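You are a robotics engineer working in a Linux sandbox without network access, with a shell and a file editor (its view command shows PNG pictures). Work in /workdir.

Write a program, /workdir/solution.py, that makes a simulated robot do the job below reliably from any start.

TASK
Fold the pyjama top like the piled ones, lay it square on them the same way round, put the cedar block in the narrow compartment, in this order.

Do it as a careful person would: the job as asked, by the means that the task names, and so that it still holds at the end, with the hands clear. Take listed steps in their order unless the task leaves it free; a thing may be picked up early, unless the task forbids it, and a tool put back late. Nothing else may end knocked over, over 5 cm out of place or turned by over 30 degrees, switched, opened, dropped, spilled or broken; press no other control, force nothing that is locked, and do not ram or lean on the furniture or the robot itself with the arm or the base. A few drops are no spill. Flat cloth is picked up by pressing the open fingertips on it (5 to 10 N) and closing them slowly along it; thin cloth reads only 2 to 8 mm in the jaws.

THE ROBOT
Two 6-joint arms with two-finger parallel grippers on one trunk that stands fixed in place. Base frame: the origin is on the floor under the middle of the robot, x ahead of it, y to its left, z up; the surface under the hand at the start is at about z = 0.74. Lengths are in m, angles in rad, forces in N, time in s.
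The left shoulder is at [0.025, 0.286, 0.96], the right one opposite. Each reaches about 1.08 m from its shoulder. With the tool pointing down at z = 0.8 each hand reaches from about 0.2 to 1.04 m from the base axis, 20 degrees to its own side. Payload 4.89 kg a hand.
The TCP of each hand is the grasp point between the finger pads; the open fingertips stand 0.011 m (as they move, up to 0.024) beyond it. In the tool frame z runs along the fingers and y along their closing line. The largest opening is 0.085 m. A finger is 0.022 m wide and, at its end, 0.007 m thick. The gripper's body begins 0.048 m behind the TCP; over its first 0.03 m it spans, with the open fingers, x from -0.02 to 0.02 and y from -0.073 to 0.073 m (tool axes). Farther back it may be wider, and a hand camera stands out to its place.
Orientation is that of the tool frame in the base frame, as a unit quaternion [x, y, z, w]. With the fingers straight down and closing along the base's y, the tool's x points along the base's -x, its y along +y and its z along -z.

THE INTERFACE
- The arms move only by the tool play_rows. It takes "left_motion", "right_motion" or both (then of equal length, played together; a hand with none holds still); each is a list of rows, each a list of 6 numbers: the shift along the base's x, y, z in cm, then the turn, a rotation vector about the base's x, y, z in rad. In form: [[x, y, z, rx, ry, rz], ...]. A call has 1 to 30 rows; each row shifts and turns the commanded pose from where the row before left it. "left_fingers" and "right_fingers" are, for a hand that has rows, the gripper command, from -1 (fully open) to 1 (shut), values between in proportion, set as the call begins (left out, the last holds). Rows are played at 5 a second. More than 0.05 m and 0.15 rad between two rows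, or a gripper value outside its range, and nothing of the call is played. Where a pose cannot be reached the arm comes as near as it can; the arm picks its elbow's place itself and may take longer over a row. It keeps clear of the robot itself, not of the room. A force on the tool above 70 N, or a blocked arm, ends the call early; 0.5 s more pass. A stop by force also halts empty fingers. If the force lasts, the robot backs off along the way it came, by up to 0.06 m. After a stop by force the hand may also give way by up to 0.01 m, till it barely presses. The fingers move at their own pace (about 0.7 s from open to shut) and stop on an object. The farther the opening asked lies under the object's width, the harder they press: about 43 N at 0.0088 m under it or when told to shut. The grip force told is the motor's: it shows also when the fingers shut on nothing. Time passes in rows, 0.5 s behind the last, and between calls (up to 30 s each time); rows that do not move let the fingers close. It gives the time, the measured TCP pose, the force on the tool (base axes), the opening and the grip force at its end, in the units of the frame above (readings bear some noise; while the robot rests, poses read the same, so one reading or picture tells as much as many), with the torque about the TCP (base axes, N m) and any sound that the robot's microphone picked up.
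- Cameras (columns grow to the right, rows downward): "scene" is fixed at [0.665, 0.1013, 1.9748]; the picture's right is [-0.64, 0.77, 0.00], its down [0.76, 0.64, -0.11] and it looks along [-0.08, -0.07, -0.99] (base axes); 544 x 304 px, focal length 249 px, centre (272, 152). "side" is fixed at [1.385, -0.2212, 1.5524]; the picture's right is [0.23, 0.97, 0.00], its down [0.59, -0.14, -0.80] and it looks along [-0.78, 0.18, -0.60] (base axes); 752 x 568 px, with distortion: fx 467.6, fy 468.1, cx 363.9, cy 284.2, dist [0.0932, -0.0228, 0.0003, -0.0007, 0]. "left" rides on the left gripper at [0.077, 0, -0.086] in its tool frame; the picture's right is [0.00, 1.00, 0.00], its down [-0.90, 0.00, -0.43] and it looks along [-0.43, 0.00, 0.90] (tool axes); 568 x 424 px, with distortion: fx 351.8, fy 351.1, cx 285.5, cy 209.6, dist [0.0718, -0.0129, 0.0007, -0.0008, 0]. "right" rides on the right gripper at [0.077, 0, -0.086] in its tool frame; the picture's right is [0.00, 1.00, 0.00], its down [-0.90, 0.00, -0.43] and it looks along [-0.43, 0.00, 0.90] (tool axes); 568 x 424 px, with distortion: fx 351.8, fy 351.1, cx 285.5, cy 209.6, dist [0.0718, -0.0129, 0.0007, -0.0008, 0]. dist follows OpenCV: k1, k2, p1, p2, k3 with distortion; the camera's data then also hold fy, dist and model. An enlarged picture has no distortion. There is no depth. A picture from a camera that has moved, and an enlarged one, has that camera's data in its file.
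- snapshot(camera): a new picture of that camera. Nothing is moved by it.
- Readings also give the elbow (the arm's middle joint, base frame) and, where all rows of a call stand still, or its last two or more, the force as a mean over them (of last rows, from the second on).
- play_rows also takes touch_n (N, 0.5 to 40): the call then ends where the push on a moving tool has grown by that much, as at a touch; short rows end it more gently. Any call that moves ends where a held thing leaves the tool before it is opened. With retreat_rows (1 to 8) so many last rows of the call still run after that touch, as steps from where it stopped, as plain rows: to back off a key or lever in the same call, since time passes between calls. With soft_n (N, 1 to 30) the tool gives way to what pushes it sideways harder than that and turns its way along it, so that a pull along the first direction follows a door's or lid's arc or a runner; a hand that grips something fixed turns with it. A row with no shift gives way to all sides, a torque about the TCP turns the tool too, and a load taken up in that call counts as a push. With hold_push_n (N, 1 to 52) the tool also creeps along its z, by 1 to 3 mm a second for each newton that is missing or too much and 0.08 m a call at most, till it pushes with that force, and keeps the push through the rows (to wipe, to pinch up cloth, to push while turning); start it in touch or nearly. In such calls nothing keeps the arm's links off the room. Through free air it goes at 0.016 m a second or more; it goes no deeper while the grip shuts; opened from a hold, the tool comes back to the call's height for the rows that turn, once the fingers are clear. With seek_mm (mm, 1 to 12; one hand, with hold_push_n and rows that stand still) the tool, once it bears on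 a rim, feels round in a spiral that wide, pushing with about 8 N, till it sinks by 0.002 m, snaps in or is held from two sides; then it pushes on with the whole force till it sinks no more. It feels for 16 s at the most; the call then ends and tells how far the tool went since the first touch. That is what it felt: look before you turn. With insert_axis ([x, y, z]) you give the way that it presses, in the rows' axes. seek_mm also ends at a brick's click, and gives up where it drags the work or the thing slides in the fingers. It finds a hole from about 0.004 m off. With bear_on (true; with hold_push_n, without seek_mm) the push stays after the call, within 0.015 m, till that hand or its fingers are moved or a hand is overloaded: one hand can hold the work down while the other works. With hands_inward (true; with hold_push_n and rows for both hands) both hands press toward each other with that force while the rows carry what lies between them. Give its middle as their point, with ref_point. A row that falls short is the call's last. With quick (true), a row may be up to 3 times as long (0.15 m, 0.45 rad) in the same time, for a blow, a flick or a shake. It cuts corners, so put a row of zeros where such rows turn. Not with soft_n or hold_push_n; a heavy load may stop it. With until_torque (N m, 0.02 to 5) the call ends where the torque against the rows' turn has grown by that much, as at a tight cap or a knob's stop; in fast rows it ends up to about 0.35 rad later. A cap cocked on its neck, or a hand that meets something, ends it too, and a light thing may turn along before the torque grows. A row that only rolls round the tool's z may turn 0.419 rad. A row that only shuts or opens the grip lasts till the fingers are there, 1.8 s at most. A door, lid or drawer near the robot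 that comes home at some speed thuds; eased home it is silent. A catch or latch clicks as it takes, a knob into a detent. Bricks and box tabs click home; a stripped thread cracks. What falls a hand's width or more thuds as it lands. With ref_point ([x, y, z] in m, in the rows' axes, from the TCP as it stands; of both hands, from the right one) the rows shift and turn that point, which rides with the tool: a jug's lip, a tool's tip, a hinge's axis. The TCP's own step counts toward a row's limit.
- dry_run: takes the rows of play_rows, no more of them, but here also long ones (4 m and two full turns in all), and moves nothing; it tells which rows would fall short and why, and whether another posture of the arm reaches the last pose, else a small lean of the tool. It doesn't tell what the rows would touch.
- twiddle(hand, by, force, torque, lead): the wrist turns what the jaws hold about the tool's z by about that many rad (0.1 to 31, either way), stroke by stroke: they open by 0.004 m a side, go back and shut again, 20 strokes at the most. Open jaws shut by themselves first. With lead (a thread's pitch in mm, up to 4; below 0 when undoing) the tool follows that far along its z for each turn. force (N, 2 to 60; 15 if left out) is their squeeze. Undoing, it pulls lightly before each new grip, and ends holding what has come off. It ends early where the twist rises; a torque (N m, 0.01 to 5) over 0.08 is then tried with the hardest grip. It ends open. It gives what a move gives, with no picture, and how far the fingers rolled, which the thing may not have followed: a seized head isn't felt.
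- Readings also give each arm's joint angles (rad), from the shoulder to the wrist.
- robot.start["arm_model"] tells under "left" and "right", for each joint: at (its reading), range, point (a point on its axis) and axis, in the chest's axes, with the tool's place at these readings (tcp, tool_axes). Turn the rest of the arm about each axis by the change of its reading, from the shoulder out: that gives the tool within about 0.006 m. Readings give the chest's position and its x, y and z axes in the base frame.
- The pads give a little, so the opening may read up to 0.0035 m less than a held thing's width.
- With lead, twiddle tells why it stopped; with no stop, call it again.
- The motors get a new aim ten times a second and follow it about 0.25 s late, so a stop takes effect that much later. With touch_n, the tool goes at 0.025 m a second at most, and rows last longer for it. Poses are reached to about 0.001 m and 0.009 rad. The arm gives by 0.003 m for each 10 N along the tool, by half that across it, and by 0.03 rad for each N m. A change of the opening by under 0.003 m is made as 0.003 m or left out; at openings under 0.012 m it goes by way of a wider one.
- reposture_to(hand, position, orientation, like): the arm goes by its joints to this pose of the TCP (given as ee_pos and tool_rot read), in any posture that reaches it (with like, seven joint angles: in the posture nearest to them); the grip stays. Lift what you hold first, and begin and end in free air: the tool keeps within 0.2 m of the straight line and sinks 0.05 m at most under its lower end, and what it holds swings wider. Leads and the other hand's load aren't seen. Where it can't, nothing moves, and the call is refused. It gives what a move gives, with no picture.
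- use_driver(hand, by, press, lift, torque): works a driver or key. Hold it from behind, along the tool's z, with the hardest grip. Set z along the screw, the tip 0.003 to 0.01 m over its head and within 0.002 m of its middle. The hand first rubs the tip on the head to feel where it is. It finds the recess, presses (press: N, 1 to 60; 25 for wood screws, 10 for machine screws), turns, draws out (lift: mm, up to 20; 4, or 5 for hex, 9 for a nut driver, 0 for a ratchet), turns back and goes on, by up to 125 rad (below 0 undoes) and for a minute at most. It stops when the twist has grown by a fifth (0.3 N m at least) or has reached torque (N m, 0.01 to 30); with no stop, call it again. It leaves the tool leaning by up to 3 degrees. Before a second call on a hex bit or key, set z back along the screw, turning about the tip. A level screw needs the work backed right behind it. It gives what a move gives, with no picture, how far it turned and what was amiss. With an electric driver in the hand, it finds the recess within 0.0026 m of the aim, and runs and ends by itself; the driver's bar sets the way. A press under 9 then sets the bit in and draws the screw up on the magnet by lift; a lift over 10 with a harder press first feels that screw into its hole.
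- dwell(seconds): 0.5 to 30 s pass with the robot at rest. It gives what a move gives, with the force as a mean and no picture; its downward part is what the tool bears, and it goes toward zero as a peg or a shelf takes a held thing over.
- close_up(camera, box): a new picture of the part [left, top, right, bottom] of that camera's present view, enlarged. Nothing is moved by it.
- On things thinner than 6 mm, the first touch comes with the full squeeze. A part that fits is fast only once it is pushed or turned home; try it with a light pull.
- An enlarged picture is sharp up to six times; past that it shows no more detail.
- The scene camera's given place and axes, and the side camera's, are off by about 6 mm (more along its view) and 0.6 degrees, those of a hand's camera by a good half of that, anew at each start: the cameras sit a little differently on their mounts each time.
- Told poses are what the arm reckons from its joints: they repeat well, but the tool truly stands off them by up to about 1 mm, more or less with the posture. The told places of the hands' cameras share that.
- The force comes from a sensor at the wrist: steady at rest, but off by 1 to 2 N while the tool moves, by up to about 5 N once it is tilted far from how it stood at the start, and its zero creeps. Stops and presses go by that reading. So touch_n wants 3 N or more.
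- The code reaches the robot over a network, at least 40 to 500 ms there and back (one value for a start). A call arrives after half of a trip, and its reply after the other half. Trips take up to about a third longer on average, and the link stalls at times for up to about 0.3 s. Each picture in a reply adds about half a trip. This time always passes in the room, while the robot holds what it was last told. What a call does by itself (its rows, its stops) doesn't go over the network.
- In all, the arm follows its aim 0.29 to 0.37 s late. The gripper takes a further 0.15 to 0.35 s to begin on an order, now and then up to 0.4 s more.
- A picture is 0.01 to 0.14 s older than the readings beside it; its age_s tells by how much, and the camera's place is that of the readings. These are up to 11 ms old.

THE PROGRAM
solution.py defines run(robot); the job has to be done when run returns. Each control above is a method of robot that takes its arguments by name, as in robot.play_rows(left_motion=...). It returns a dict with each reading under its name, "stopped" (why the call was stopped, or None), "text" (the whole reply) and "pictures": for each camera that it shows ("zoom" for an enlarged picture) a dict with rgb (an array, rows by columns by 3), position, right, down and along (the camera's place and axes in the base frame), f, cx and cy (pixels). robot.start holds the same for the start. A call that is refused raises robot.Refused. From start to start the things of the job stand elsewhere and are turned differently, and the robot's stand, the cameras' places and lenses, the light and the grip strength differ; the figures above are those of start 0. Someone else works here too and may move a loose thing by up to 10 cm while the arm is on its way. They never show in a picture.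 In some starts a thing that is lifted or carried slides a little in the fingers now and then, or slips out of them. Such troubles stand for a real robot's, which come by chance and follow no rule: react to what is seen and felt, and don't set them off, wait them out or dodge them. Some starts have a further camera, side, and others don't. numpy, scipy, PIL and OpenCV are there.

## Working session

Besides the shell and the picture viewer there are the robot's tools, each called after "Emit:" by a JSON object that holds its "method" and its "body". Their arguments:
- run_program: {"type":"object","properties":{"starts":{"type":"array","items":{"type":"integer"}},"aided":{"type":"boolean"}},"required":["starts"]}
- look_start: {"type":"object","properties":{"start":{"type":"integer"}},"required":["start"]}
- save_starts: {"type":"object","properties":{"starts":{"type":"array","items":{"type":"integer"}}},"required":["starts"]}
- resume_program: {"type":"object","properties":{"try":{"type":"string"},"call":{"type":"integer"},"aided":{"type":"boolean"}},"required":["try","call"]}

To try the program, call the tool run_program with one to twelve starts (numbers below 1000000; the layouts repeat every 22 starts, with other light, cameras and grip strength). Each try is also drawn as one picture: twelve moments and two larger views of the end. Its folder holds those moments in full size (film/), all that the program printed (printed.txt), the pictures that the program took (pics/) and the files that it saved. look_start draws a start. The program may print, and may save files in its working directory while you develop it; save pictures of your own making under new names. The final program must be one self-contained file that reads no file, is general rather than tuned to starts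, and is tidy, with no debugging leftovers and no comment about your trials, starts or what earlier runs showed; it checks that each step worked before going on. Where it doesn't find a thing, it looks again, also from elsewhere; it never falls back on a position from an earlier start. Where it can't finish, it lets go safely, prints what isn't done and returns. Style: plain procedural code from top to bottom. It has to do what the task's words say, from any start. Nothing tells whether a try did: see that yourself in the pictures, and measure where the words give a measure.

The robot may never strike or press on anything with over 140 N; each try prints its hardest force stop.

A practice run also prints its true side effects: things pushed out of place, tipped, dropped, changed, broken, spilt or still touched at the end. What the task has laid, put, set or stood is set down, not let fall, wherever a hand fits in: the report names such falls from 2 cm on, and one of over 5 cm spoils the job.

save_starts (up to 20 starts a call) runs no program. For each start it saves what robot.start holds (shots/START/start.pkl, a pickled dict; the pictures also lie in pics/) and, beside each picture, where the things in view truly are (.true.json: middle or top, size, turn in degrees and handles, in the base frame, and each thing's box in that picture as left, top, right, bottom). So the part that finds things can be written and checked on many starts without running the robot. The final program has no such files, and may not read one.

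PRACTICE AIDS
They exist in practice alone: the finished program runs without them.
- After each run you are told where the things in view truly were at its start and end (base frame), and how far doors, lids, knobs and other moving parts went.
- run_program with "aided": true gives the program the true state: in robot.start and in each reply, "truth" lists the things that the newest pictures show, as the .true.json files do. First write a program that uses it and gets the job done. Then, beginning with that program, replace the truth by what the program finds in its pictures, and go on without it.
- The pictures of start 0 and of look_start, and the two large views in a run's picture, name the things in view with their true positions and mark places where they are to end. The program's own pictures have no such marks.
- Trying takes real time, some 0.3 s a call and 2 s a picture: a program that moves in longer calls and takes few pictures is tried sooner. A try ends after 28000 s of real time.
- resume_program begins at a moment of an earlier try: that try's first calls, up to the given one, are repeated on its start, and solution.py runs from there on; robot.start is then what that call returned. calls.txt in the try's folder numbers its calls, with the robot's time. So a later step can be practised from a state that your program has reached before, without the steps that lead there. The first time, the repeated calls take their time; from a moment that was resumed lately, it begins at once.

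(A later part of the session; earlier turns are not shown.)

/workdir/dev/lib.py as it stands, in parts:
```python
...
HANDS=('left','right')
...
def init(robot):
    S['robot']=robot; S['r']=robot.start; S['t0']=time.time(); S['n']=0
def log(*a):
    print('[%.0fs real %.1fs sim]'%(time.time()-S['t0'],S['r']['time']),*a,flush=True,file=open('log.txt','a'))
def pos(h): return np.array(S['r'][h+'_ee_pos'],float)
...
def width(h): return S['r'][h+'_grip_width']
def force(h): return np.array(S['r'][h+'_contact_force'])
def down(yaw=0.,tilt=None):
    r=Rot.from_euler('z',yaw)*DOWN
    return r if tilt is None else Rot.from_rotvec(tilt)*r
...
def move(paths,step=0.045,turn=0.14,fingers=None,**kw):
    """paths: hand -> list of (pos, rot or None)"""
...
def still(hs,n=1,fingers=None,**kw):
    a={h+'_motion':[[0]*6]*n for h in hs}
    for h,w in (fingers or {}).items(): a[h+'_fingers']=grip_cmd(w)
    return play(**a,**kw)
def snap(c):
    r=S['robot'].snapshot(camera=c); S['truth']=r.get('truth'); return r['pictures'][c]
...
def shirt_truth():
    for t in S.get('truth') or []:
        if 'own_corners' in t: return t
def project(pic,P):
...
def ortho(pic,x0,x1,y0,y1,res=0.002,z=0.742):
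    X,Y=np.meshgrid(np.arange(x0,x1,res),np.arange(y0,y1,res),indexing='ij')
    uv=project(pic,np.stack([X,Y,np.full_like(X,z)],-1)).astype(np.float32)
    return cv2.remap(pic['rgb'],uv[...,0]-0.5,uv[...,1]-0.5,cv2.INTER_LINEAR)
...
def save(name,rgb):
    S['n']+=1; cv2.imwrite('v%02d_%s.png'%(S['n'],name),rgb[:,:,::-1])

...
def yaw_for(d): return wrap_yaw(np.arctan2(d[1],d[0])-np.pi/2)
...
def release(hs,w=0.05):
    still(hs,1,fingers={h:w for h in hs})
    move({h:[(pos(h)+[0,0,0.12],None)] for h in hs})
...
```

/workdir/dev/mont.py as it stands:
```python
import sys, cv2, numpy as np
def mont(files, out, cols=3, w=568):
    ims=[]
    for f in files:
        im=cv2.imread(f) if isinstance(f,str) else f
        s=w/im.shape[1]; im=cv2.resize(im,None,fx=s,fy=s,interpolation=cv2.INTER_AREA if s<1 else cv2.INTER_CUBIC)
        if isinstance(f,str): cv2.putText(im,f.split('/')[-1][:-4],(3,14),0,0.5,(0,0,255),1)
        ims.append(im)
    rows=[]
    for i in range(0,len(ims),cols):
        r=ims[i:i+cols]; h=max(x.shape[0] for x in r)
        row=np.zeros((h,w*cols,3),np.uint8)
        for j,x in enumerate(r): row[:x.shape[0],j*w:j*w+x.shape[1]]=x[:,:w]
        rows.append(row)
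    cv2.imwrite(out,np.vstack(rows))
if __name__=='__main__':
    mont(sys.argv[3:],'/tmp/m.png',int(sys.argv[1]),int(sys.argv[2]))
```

View /tmp/m.png

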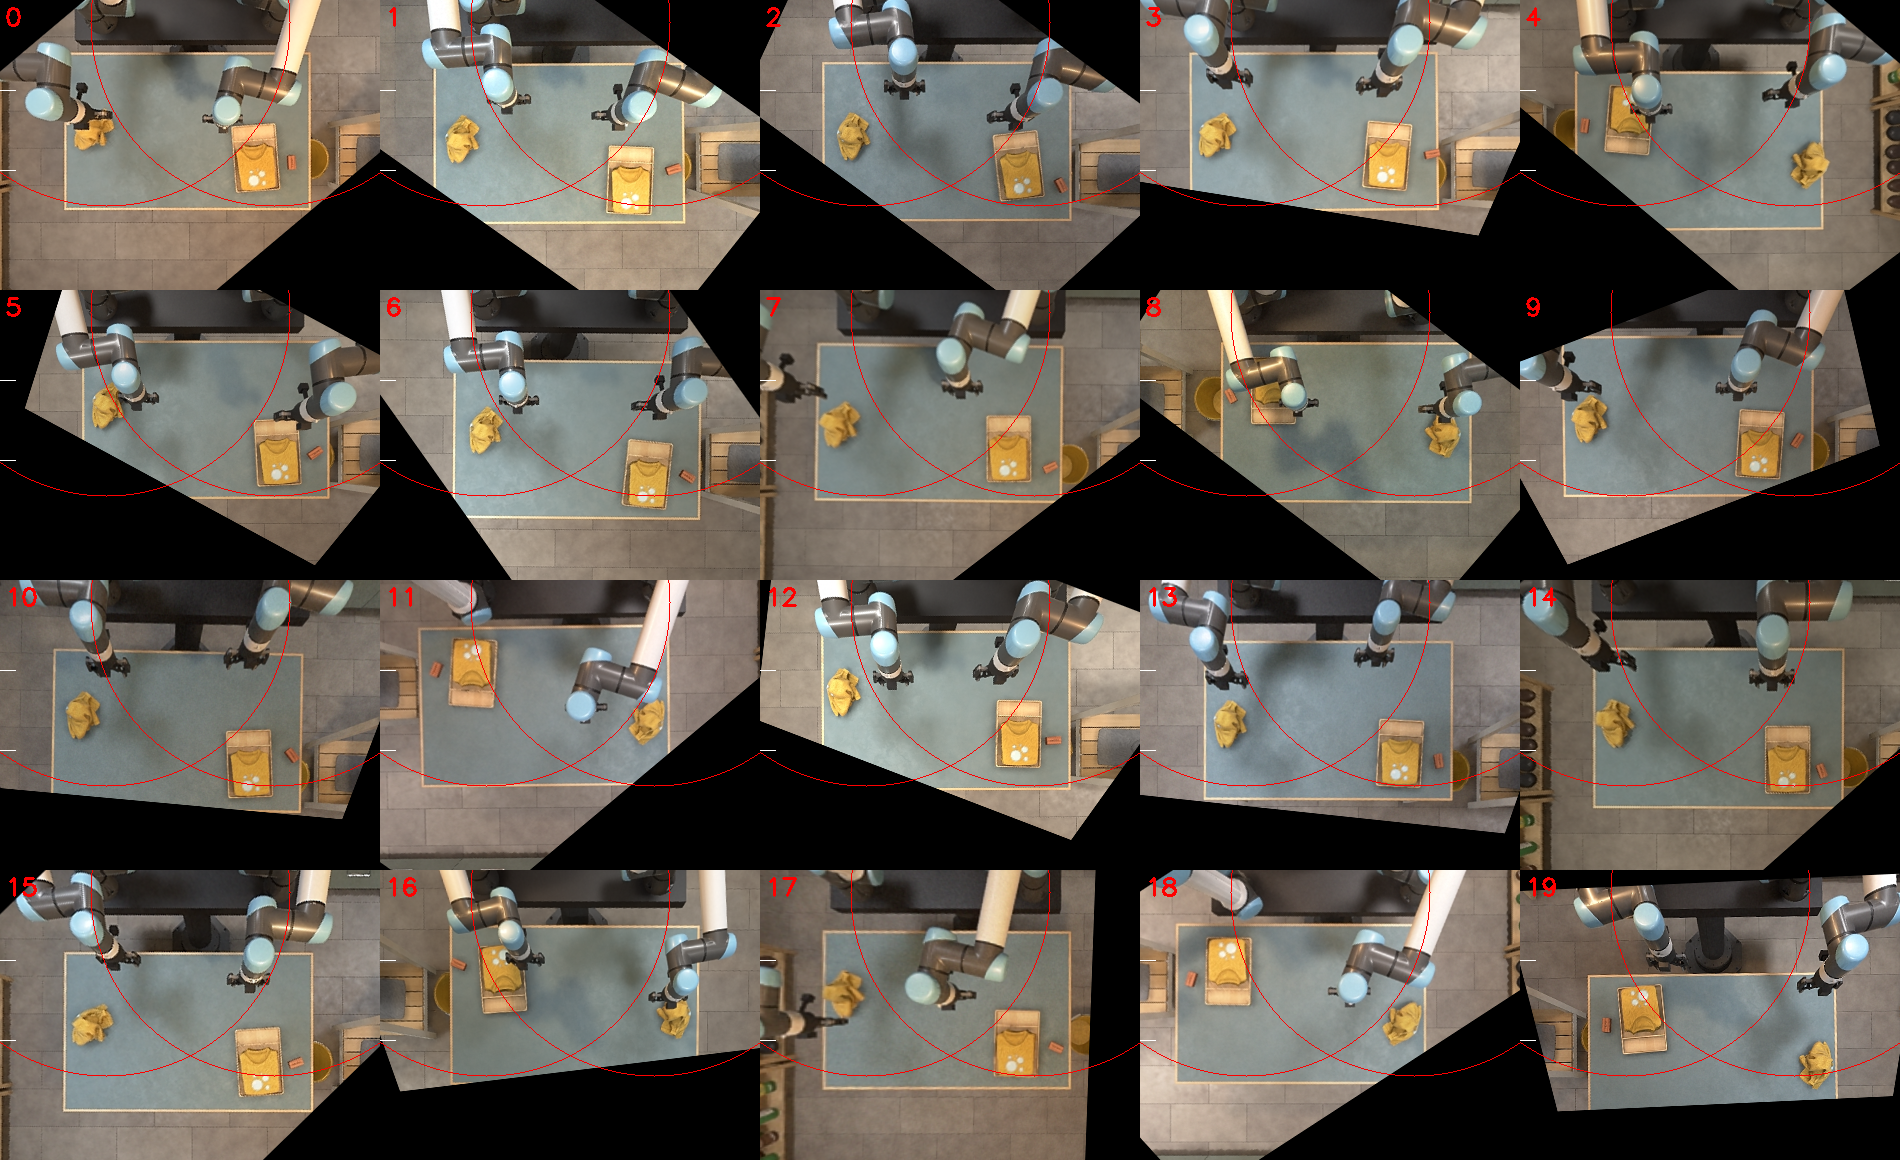

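```bash
cd /workdir; cat >> dev/lib.py <<'E'

def unit(v): return np.asarray(v,float)/np.linalg.norm(v)
BASE={'left':np.array([0.06,0.42,0.96]),'right':np.array([0.06,-0.42,0.96])}
def stretch_of(h,p,r):
    a=r.apply([0,0,1.]); w=np.asarray(p,float)-0.242*a-BASE[h]
    rad=np.hypot(w[0],w[1]); s=1 if h=='left' else -1
    az=np.arctan2(w[1],w[0])+s*np.arcsin(min(1,0.127/max(rad,1e-6)))
    n=np.array([-np.sin(az),np.cos(az),0]); u=unit(np.cross(a,n))
    return np.linalg.norm(w+s*0.127*n-0.1*u)
def pose(h,p,yaw=0.,limit=0.79):
    p=np.asarray(p,float); o=unit((p-BASE[h])[:2]); ax=np.array([o[1],-o[0],0])
    for t in np.arange(0,1.2,0.03):
        r=down(yaw,ax*t)
        if stretch_of(h,p,r)<limit: break
    else: log('UNREACHABLE',h,p)
    return p,r
def pinch(targets,w=0.035,hover=0.86):
    move({h:[pose(h,[p[0],p[1],max(hover,min(pos(h)[2],0.95))],y),pose(h,[p[0],p[1],T+0.034],y,0.81)] for h,(p,y) in targets.items()},fingers={h:w for h in targets})
    still(list(targets),3,fingers={h:0 for h in targets},hold_push_n=7)
    for h in targets: log('shut',h,pos(h),force(h),width(h))
    return [h for h in targets if width(h)>0.0008]
def look(name,c):
    move({'left':pose('left',[c[0]-0.12,c[1]+0.17,1.17]),'right':pose('right',[c[0]-0.12,c[1]-0.17,1.17])},fingers={h:0.085 for h in HANDS})
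    pics=[snap(h) for h in HANDS]; t=shirt_truth()
    box=(c[0]-0.33,c[0]+0.33,c[1]-0.4,c[1]+0.4)
    os_=[ortho(p,*box,0.001) for p in pics]
    o=np.where((cv2.blur(os_[0].max(2),(15,15))>=cv2.blur(os_[1].max(2),(15,15))*np.where(np.arange(os_[0].shape[1])>400,0.7,1.4))[...,None],os_[0],os_[1]).copy()
    pickle.dump((pics,t,box),open('%s.pkl'%name,'wb'))
    if t:
        for i,p in enumerate(t['own_corners']+[t['neck']]):
            cv2.putText(o,str(i),(int((p[1]-box[2])*1000)-4,int((p[0]-box[0])*1000)+4),0,0.5,(255,0,0),2)
    save(name,o); log(name,t); return t
E
python3 - <<'E'
import sys; sys.path.insert(0,'/workdir/dev')
from lib import *
print(stretch_of('left',[0.5738,0.1477,1.0428],down()), np.linalg.norm(np.array([0.5091,0.2959,0.3249])-[0.06,0.42,0]))
print(stretch_of('right',[0.6009,-0.0999,1.35],down()), pose('left',[0.9,0,1.2])[1].apply([0,0,1]))
E
cat > solution.py <<'E'
import sys; sys.path.insert(0,'/workdir/dev')
from lib import *
def target(t,i,inset=0.03):
    p=np.array(t['own_corners'][i][:2]); d=unit(np.array(t['centre'][:2])-p)
    return p+inset*d,yaw_for(d)
def stretch(extra):
    a,b=pos('left'),pos('right'); u=unit(a-b)
    move({'left':(a+extra/2*u,None),'right':(b-extra/2*u,None)},touch_n=3,step=0.005)
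    log('span',np.linalg.norm(pos('left')-pos('right')),force('left'),force('right'),width('left'),width('right'))
def run(robot):
    init(robot); k=int(os.getcwd().split('start')[-1]); var={0:0,2:1,3:2,12:3,7:4,9:5}[k]
    t=[t for t in robot.start['truth'] if 'own_corners' in t][0]
    move({'left':([0.4,0.35,1.1],None)})
    p,y=target(t,2); pinch({'right':(p,y)},hover=0.95)
    move({'right':[([p[0],p[1],1.0],None),([0.58,-0.42,1.28],down(0)),([0.6,-0.45,1.18],None),([0.6,0.05,0.775],None)]})
    release(['right']); C=[0.6,-0.15]; t=look('a',C)
    pinch({'left':target(t,2),'right':target(t,0)})
    move({'left':[([0.62,0.05,0.9],down(0)),pose('left',[0.75,0.05,1.08])],'right':[([0.62,-0.35,0.9],down(0)),pose('right',[0.75,-0.35,1.08])]})
    stretch(0.14)
    move({h:[pose(h,[0.8,pos(h)[1],1.02]),pose(h,[0.48,pos(h)[1],0.775])] for h in HANDS})
    release(HANDS); t=look('b',C)
    n=np.array(t['neck'][:2]); s3=np.array(t['own_corners'][3][:2]); s2=np.array(t['own_corners'][2][:2])
    v=s3-n; sg=np.sign(v[0]*(s2-n)[1]-v[1]*(s2-n)[0]); ang=np.arctan2(v[1],v[0])+sg*np.arctan2(0.233,0.113)
    dn=np.array([np.cos(ang),np.sin(ang)]); lat=np.array([-dn[1],dn[0]]); lat*=np.sign(lat[1])
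    a,b,along=[(0.125,0.045,1),(0.125,0.055,0),(0.15,0.065,1),(0.15,0.075,0),(0.18,0.09,1),(0.10,0.035,1)][var]
    tg={h:(n+s*a*lat+b*dn,yaw_for(s*lat+0.5*dn if along else dn-0.5*s*lat)) for h,s in (('left',1),('right',-1))}
    pinch(tg); y0=yaw_for(lat); yw={h:tg[h][1]-y0 for h in HANDS}
    m=n+b*dn
    move({h:[(np.r_[tg[h][0],0.9],None),pose(h,[0.7,-0.15+s*(a-0.01),1.2],yw[h])] for h,s in (('left',1),('right',-1))})
    stretch(0.05); save('hang',snap('side')['rgb'])
    move({h:[pose(h,[0.88,pos(h)[1],1.16],yw[h]),pose(h,[0.84,pos(h)[1],1.10],yw[h]),pose(h,[0.42,pos(h)[1],0.775],yw[h])] for h in HANDS})
    release(HANDS); t=look('c',C)
E
```

```text
0.569220646039116 0.5680243216623739
0.8156107174521778 [ 0.569 -0.285 -0.771]
```

Emit:
{"method": "run_program", "body": {"starts": [0,2,3,12,7,9], "aided": true}}

```text
start 0: the program ran to its end; ended at 73 s after 31 calls; force stops 0; side effects: none; picture: runs/005_start0/film.png
truly, at the start (base frame, m): yellow pyjama top middle [0.598, -0.488, 0.775], its own corners (two of the hem, then the upper outer ends) [[0.665, -0.516, 0.742], [0.611, -0.495, 0.741], [0.591, -0.39, 0.745], [0.635, -0.569, 0.741]], the middle of its top edge [0.512, -0.435, 0.742], 18% lying open; cedar block middle [0.757, 0.507, 0.751], turned -177.0 degrees; narrow compartment top [0.61, 0.318, 0.746], turned 94.0 degrees; folded pyjama top middle [0.778, 0.327, 0.777], turned 95.0 degrees; linen tray middle [0.734, 0.327, 0.751], turned 94.0 degrees; folded pyjama top middle [0.764, 0.331, 0.756], turned 93.0 degrees
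truly, at the end (base frame, m): yellow pyjama top middle [0.624, -0.285, 0.759], its own corners (two of the hem, then the upper outer ends) [[0.752, -0.375, 0.743], [0.712, -0.242, 0.741], [0.761, -0.299, 0.741], [0.474, -0.365, 0.75]], the middle of its top edge [0.546, -0.341, 0.742], 33% lying open; cedar block middle [0.757, 0.507, 0.751], turned -177.0 degrees; narrow compartment top [0.61, 0.318, 0.746], turned 94.0 degrees

start 2: the program ran to its end; ended at 74 s after 31 calls; force stops 0; side effects: none; picture: runs/005_start2/film.png
truly, at the start (base frame, m): yellow pyjama top middle [0.629, -0.488, 0.775], its own corners (two of the hem, then the upper outer ends) [[0.7, -0.474, 0.742], [0.644, -0.487, 0.741], [0.57, -0.409, 0.745], [0.705, -0.535, 0.741]], the middle of its top edge [0.529, -0.49, 0.742], 18% lying open; cedar block middle [0.869, 0.548, 0.751], turned -152.0 degrees; narrow compartment top [0.649, 0.321, 0.746], turned 96.0 degrees; folded pyjama top middle [0.817, 0.337, 0.777], turned 98.0 degrees; linen tray middle [0.773, 0.335, 0.751], turned 96.0 degrees; folded pyjama top middle [0.804, 0.339, 0.756], turned 95.0 degrees
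truly, at the end (base frame, m): yellow pyjama top middle [0.628, -0.279, 0.753], its own corners (two of the hem, then the upper outer ends) [[0.768, -0.329, 0.742], [0.731, -0.197, 0.741], [0.715, -0.33, 0.744], [0.442, -0.379, 0.763]], the middle of its top edge [0.491, -0.309, 0.742], 45% lying open; cedar block middle [0.869, 0.548, 0.751], turned -152.0 degrees; narrow compartment top [0.649, 0.321, 0.746], turned 96.0 degrees

start 3: the program ran to its end; ended at 76 s after 31 calls; force stops 0; side effects: none; picture: runs/005_start3/film.png
truly, at the start (base frame, m): yellow pyjama top middle [0.624, -0.555, 0.775], its own corners (two of the hem, then the upper outer ends) [[0.695, -0.571, 0.742], [0.638, -0.56, 0.741], [0.601, -0.459, 0.745], [0.674, -0.629, 0.741]], the middle of its top edge [0.531, -0.517, 0.742], 19% lying open; cedar block middle [0.718, 0.519, 0.751], turned 102.0 degrees; narrow compartment top [0.603, 0.305, 0.746], turned 84.0 degrees; folded pyjama top middle [0.77, 0.286, 0.777], turned 86.0 degrees; linen tray middle [0.727, 0.293, 0.751], turned 84.0 degrees; folded pyjama top middle [0.76, 0.299, 0.756], turned 83.0 degrees
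truly, at the end (base frame, m): yellow pyjama top middle [0.622, -0.305, 0.756], its own corners (two of the hem, then the upper outer ends) [[0.7, -0.424, 0.745], [0.832, -0.239, 0.75], [0.786, -0.314, 0.742], [0.458, -0.365, 0.746]], the middle of its top edge [0.589, -0.341, 0.742], 38% lying open; cedar block middle [0.718, 0.519, 0.751], turned 102.0 degrees; narrow compartment top [0.603, 0.305, 0.746], turned 84.0 degrees

start 12: the program ran to its end; ended at 68 s after 31 calls; force stops 0; side effects: none; picture: runs/005_start12/film.png
truly, at the start (base frame, m): yellow pyjama top middle [0.513, -0.531, 0.775], its own corners (two of the hem, then the upper outer ends) [[0.584, -0.515, 0.742], [0.528, -0.529, 0.741], [0.452, -0.453, 0.745], [0.59, -0.576, 0.741]], the middle of its top edge [0.413, -0.535, 0.742], 19% lying open; cedar block middle [0.753, 0.514, 0.751], turned -87.0 degrees; narrow compartment top [0.595, 0.343, 0.746], turned 89.0 degrees; folded pyjama top middle [0.764, 0.336, 0.777], turned 90.0 degrees; linen tray middle [0.72, 0.34, 0.751], turned 89.0 degrees; folded pyjama top middle [0.753, 0.345, 0.756], turned 87.0 degrees
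truly, at the end (base frame, m): yellow pyjama top middle [0.609, -0.128, 0.759], its own corners (two of the hem, then the upper outer ends) [[0.65, -0.08, 0.741], [0.589, -0.068, 0.741], [0.529, -0.167, 0.741], [0.733, -0.259, 0.749]], the middle of its top edge [0.514, -0.275, 0.746], 37% lying open; cedar block middle [0.753, 0.514, 0.751], turned -87.0 degrees; narrow compartment top [0.595, 0.343, 0.746], turned 89.0 degrees

start 7: the program ran to its end; ended at 69 s after 31 calls; force stops 0; side effects: none; picture: runs/005_start7/film.png
truly, at the start (base frame, m): yellow pyjama top middle [0.623, -0.557, 0.775], its own corners (two of the hem, then the upper outer ends) [[0.695, -0.561, 0.742], [0.637, -0.56, 0.741], [0.584, -0.466, 0.745], [0.684, -0.621, 0.741]], the middle of its top edge [0.524, -0.535, 0.742], 19% lying open; cedar block middle [0.82, 0.496, 0.751], turned 116.0 degrees; narrow compartment top [0.606, 0.286, 0.746], turned 91.0 degrees; linen tray middle [0.73, 0.287, 0.751], turned 91.0 degrees; folded pyjama top middle [0.774, 0.285, 0.777], turned 92.0 degrees; folded pyjama top middle [0.763, 0.291, 0.756], turned 89.0 degrees
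truly, at the end (base frame, m): yellow pyjama top middle [0.621, -0.333, 0.758], its own corners (two of the hem, then the upper outer ends) [[0.656, -0.408, 0.742], [0.849, -0.334, 0.751], [0.735, -0.297, 0.741], [0.439, -0.372, 0.747]], the middle of its top edge [0.565, -0.363, 0.742], 34% lying open; cedar block middle [0.82, 0.496, 0.751], turned 116.0 degrees; narrow compartment top [0.606, 0.286, 0.746], turned 91.0 degrees

start 9: the program ran to its end; ended at 77 s after 30 calls; force stops 0; side effects: none; picture: runs/005_start9/film.png
truly, at the start (base frame, m): yellow pyjama top middle [0.616, -0.599, 0.775], its own corners (two of the hem, then the upper outer ends) [[0.688, -0.592, 0.742], [0.631, -0.599, 0.741], [0.564, -0.515, 0.745], [0.687, -0.653, 0.741]], the middle of its top edge [0.516, -0.592, 0.742], 19% lying open; cedar block middle [0.721, 0.424, 0.751], turned 148.0 degrees; narrow compartment top [0.616, 0.248, 0.746], turned 86.0 degrees; linen tray middle [0.74, 0.239, 0.751], turned 86.0 degrees; folded pyjama top middle [0.783, 0.233, 0.777], turned 87.0 degrees; folded pyjama top middle [0.773, 0.244, 0.756], turned 85.0 degrees
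truly, at the end (base frame, m): yellow pyjama top middle [0.518, -0.264, 0.763], its own corners (two of the hem, then the upper outer ends) [[0.67, -0.288, 0.742], [0.606, -0.27, 0.757], [0.547, -0.186, 0.741], [0.598, -0.358, 0.744]], the middle of its top edge [0.507, -0.272, 0.753], 25% lying open; cedar block middle [0.721, 0.424, 0.751], turned 148.0 degrees; narrow compartment top [0.616, 0.248, 0.746], turned 86.0 degrees
```

```bash
cd /workdir; for s in 0 2 3 12 7 9; do echo == $s; grep -v "{'name" runs/005_start$s/log.txt | cut -c1-130; done; python3 dev/mont.py 8 250 $(for s in 0 2 3 12 7 9; do ls runs/005_start$s/v*.png; done)
```

```text
== 0
[73s real 10.8s sim] shut right [ 0.593 -0.42   0.772] [-0.5 -1.4  6.7] 0.004
[147s real 29.1s sim] shut left [ 0.525 -0.108  1.036] [1.8 6.4 2.1] 0.0
[147s real 29.1s sim] shut right [ 0.574 -0.18   1.035] [-2.1 -7.2 -0.4] 0.0
[152s real 35.5s sim] span 0.5381033915522184 [ 0.3 -0.7  0.7] [0.  0.1 0.2] 0.0 0.0
[204s real 53.7s sim] shut left [ 0.42  -0.175  0.764] [-1.1  1.6  8.1] 0.0
[204s real 53.7s sim] shut right [ 0.663 -0.237  0.767] [1.7 0.  6.4] 0.0048
[245s real 59.2s sim] span 0.2808036502611745 [ 1.  -0.7  0.5] [ 0.1  0.2 -0.4] 0.0 0.0024
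== 2
[78s real 11.6s sim] shut right [ 0.589 -0.433  0.772] [-1.4 -0.6  6.8] 0.0048
[147s real 31.5s sim] shut left [ 0.53  -0.103  1.002] [ 2.3 11.1  3.6] 0.0
[147s real 31.5s sim] shut right [ 0.569 -0.18   1.001] [ -2.8 -11.1  -2.6] 0.0
[153s real 38.3s sim] span 0.5358100409660126 [0.3 0.3 0.6] [-0.2  0.4  0.3] 0.0 0.0
[184s real 54.7s sim] shut left [ 0.415 -0.156  0.764] [-0.9  1.7  5.3] 0.0
[184s real 54.7s sim] shut right [ 0.636 -0.274  0.767] [-1.9 -0.3  7.4] 0.0024
[213s real 60.3s sim] span 0.2799010896727628 [ 0.2 -0.3  0.3] [-0.1  0.2 -0.1] 0.0 0.0024
== 3
[71s real 10.9s sim] shut right [ 0.608 -0.489  0.772] [-0.3 -1.7  7.1] 0.0048
[145s real 30.5s sim] shut left [ 0.538 -0.101  1.023] [16.3 44.6  2. ] 0.0
[145s real 30.5s sim] shut right [ 0.593 -0.189  1.022] [-16.1 -46.5  -2.7] 0.0
[151s real 37.4s sim] span 0.5193615792489853 [-0.6 -0.1  0.5] [ 0.4  1.2 -0.6] 0.0 0.0
[205s real 56.8s sim] shut left [ 0.399 -0.158  0.763] [-1.2  1.   6.8] 0.0
[205s real 56.8s sim] shut right [ 0.696 -0.21   0.768] [0.8 0.  7.1] 0.0045
[234s real 62.5s sim] span 0.3302009842505016 [-0.4 -1.1 -0.6] [0.5 0.  0. ] 0.0 0.0045
== 12
[48s real 8.6s sim] shut right [ 0.47  -0.476  0.771] [0.2 0.1 6.2] 0.0016
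[140s real 28.0s sim] shut left [ 0.535 -0.092  1.011] [ 7.1 19.6  3.7] 0.0
[140s real 28.0s sim] shut right [ 0.587 -0.168  1.009] [ -7.1 -19.6  -3.1] 0.0
[145s real 34.7s sim] span 0.5305730204222601 [-0.2 -0.9  0.1] [ 0.4  0.1 -0.2] 0.0 0.0
[165s real 49.5s sim] shut left [ 0.403 -0.15   0.766] [ 0.  -0.6 -0.3] 0.0
[165s real 49.5s sim] shut right [ 0.681 -0.261  0.766] [0.  0.1 1.9] 0.0
[176s real 54.9s sim] span 0.32920123025286524 [0.1 0.1 0.2] [ 0.1  0.4 -0.5] 0.0 0.0
== 7
[64s real 10.4s sim] shut right [ 0.596 -0.494  0.77 ] [-2.1  1.4  7.4] 0.0024
[134s real 26.7s sim] stopped: stopped in row 8 (left hand): the arm was blocked (hand on the other arm); the commanded pose is no
[135s real 28.8s sim] shut left [ 0.519 -0.084  1.031] [ 0.  -0.2  0.4] 0.0
[135s real 28.8s sim] shut right [ 0.587 -0.195  1.03 ] [-1.1  0.6  0. ] 0.0
[141s real 35.9s sim] span 0.5388004639938611 [ 0.4 -0.6  0.3] [-0.8  1.   0. ] 0.0 0.0
[171s real 50.9s sim] shut left [ 0.352 -0.133  0.764] [-0.7  1.8  7.9] 0.0
[171s real 50.9s sim] shut right [ 0.704 -0.212  0.767] [-1.5  0.3  7. ] 0.0043
[202s real 56.2s sim] span 0.3896006416832498 [-0.1 -0.3  0.5] [-1.1  1.  -0.2] 0.0 0.0041
== 9
[83s real 11.6s sim] shut right [ 0.58  -0.541  0.771] [-0.6 -1.   6.8] 0.0069
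[96s real 13.1s sim] stopped: stopped in row 4 (right hand): the held thing left the tool; the commanded pose is now the measured 
[110s real 19.2s sim] UNREACHABLE left [ 0.578 -0.538  0.95 ]
[110s real 19.2s sim] UNREACHABLE left [ 0.578 -0.538  0.774]
[119s real 27.2s sim] shut left [ 0.578 -0.536  0.895] [-0.6  1.1 -1.8] 0.0
[119s real 27.2s sim] shut right [ 0.659 -0.592  0.856] [-0.5  0.3  0.1] 0.0
[133s real 36.2s sim] span 0.5389029411684445 [-0.3  0.1 -0.2] [-0.2  0.1  0.2] 0.0 0.0
[173s real 54.3s sim] shut left [ 0.473 -0.502  0.764] [-0.6  1.7  3.8] 0.0
[173s real 54.3s sim] shut right [ 0.61  -0.638  0.774] [-1.5  0.3  6.2] 0.0056
[216s real 61.7s sim] span 0.2286003499559876 [ 0.   0.5 -1. ] [0.1 0.6 0.2] 0.0 0.005
```

View /tmp/m.png

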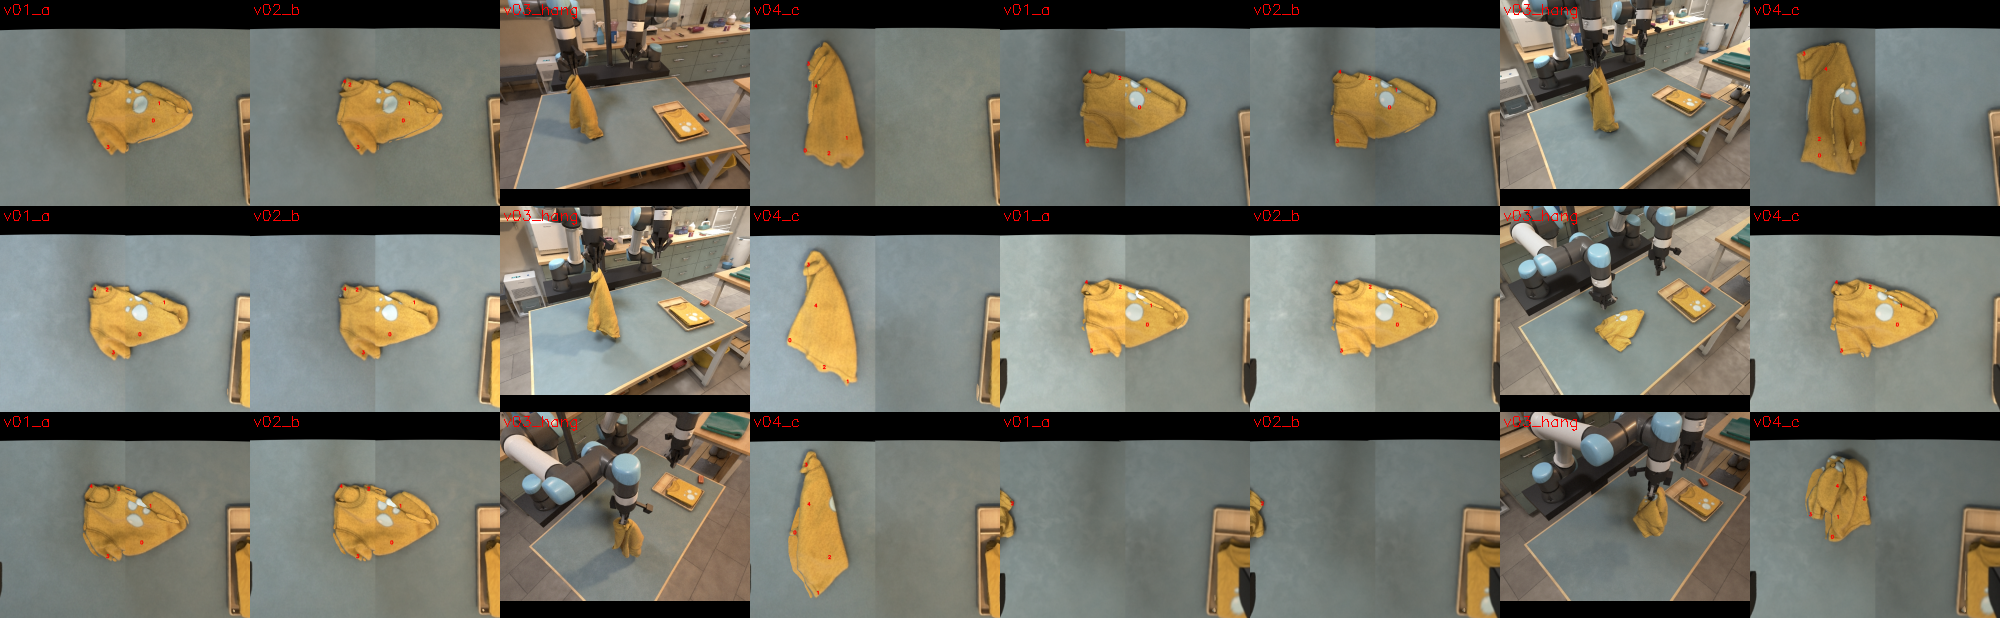

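```bash
cd /workdir; cat > /tmp/f.py <<'E'
import sys; sys.path.insert(0,'/workdir/dev')
from lib import *
from mont import mont
ims=[]
for s in range(20):
    d=pickle.load(open(f'shots/{s}/start.pkl','rb'))
    for h in HANDS:
        p=d['pictures'][h]; R=Rot.from_quat(d[h+'_tool_rot']).inv()
        if s<6: print(s,h,R.apply(p['position']-d[h+'_ee_pos'])*1000,R.apply(p['along']),p['f'],p['cx'],p['cy'],p.get('dist'),np.array(d[h+'_ee_pos']))
        if s<6: ims.append(p['rgb'][:,:,::-1].copy())
mont(ims,'/tmp/m.png',4,480)
E
python3 /tmp/f.py
```

```text
0 left [ 75.7  -0.1 -85.9] [-0.429 -0.001  0.903] 351.8 285.5 209.6 [ 0.072 -0.013  0.001 -0.001  0.   ] [0.574 0.148 1.043]
0 right [ 76.2   0.8 -86.1] [-0.429 -0.     0.903] 351.8 285.5 209.6 [ 0.072 -0.013  0.001 -0.001  0.   ] [ 0.565 -0.308  1.099]
1 left [ 75.4   0.7 -85.7] [-0.431 -0.001  0.902] 351.8 285.5 209.6 [ 0.072 -0.013  0.001 -0.001  0.   ] [0.552 0.097 1.081]
1 right [ 76.428   0.9   -86.153] [-0.43   0.001  0.903] 351.8 285.5 209.6 [ 0.072 -0.013  0.001 -0.001  0.   ] [ 0.497 -0.258  1.089]
2 left [ 78.    0.6 -85.7] [-0.43  -0.001  0.903] 351.8 285.5 209.6 [ 0.072 -0.013  0.001 -0.001  0.   ] [0.623 0.138 1.076]
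2 right [ 77.4  -0.4 -86.2] [-0.43  -0.     0.903] 351.8 285.5 209.6 [ 0.072 -0.013  0.001 -0.001  0.   ] [ 0.514 -0.222  1.06 ]
3 left [ 75.63   -0.349 -85.651] [-0.429 -0.001  0.903] 351.8 285.5 209.6 [ 0.072 -0.013  0.001 -0.001  0.   ] [0.544 0.14  1.08 ]
3 right [ 76.2   0.5 -86.1] [-0.43  -0.001  0.903] 351.8 285.5 209.6 [ 0.072 -0.013  0.001 -0.001  0.   ] [ 0.51  -0.362  1.07 ]
4 left [ 75.201   0.55  -85.6  ] [-0.429  0.     0.903] 351.8 285.5 209.6 [ 0.072 -0.013  0.001 -0.001  0.   ] [0.522 0.205 1.074]
4 right [ 76.4   0.7 -86. ] [-0.43   0.     0.903] 351.8 285.5 209.6 [ 0.072 -0.013  0.001 -0.001  0.   ] [ 0.572 -0.258  1.074]
5 left [ 76.    1.1 -85.8] [-0.429 -0.001  0.903] 351.8 285.5 209.6 [ 0.072 -0.013  0.001 -0.001  0.   ] [0.66  0.352 1.093]
5 right [ 77.1   0.6 -86.2] [-0.429 -0.001  0.903] 351.8 285.5 209.6 [ 0.072 -0.013  0.001 -0.001  0.   ] [ 0.579 -0.199  1.015]
```

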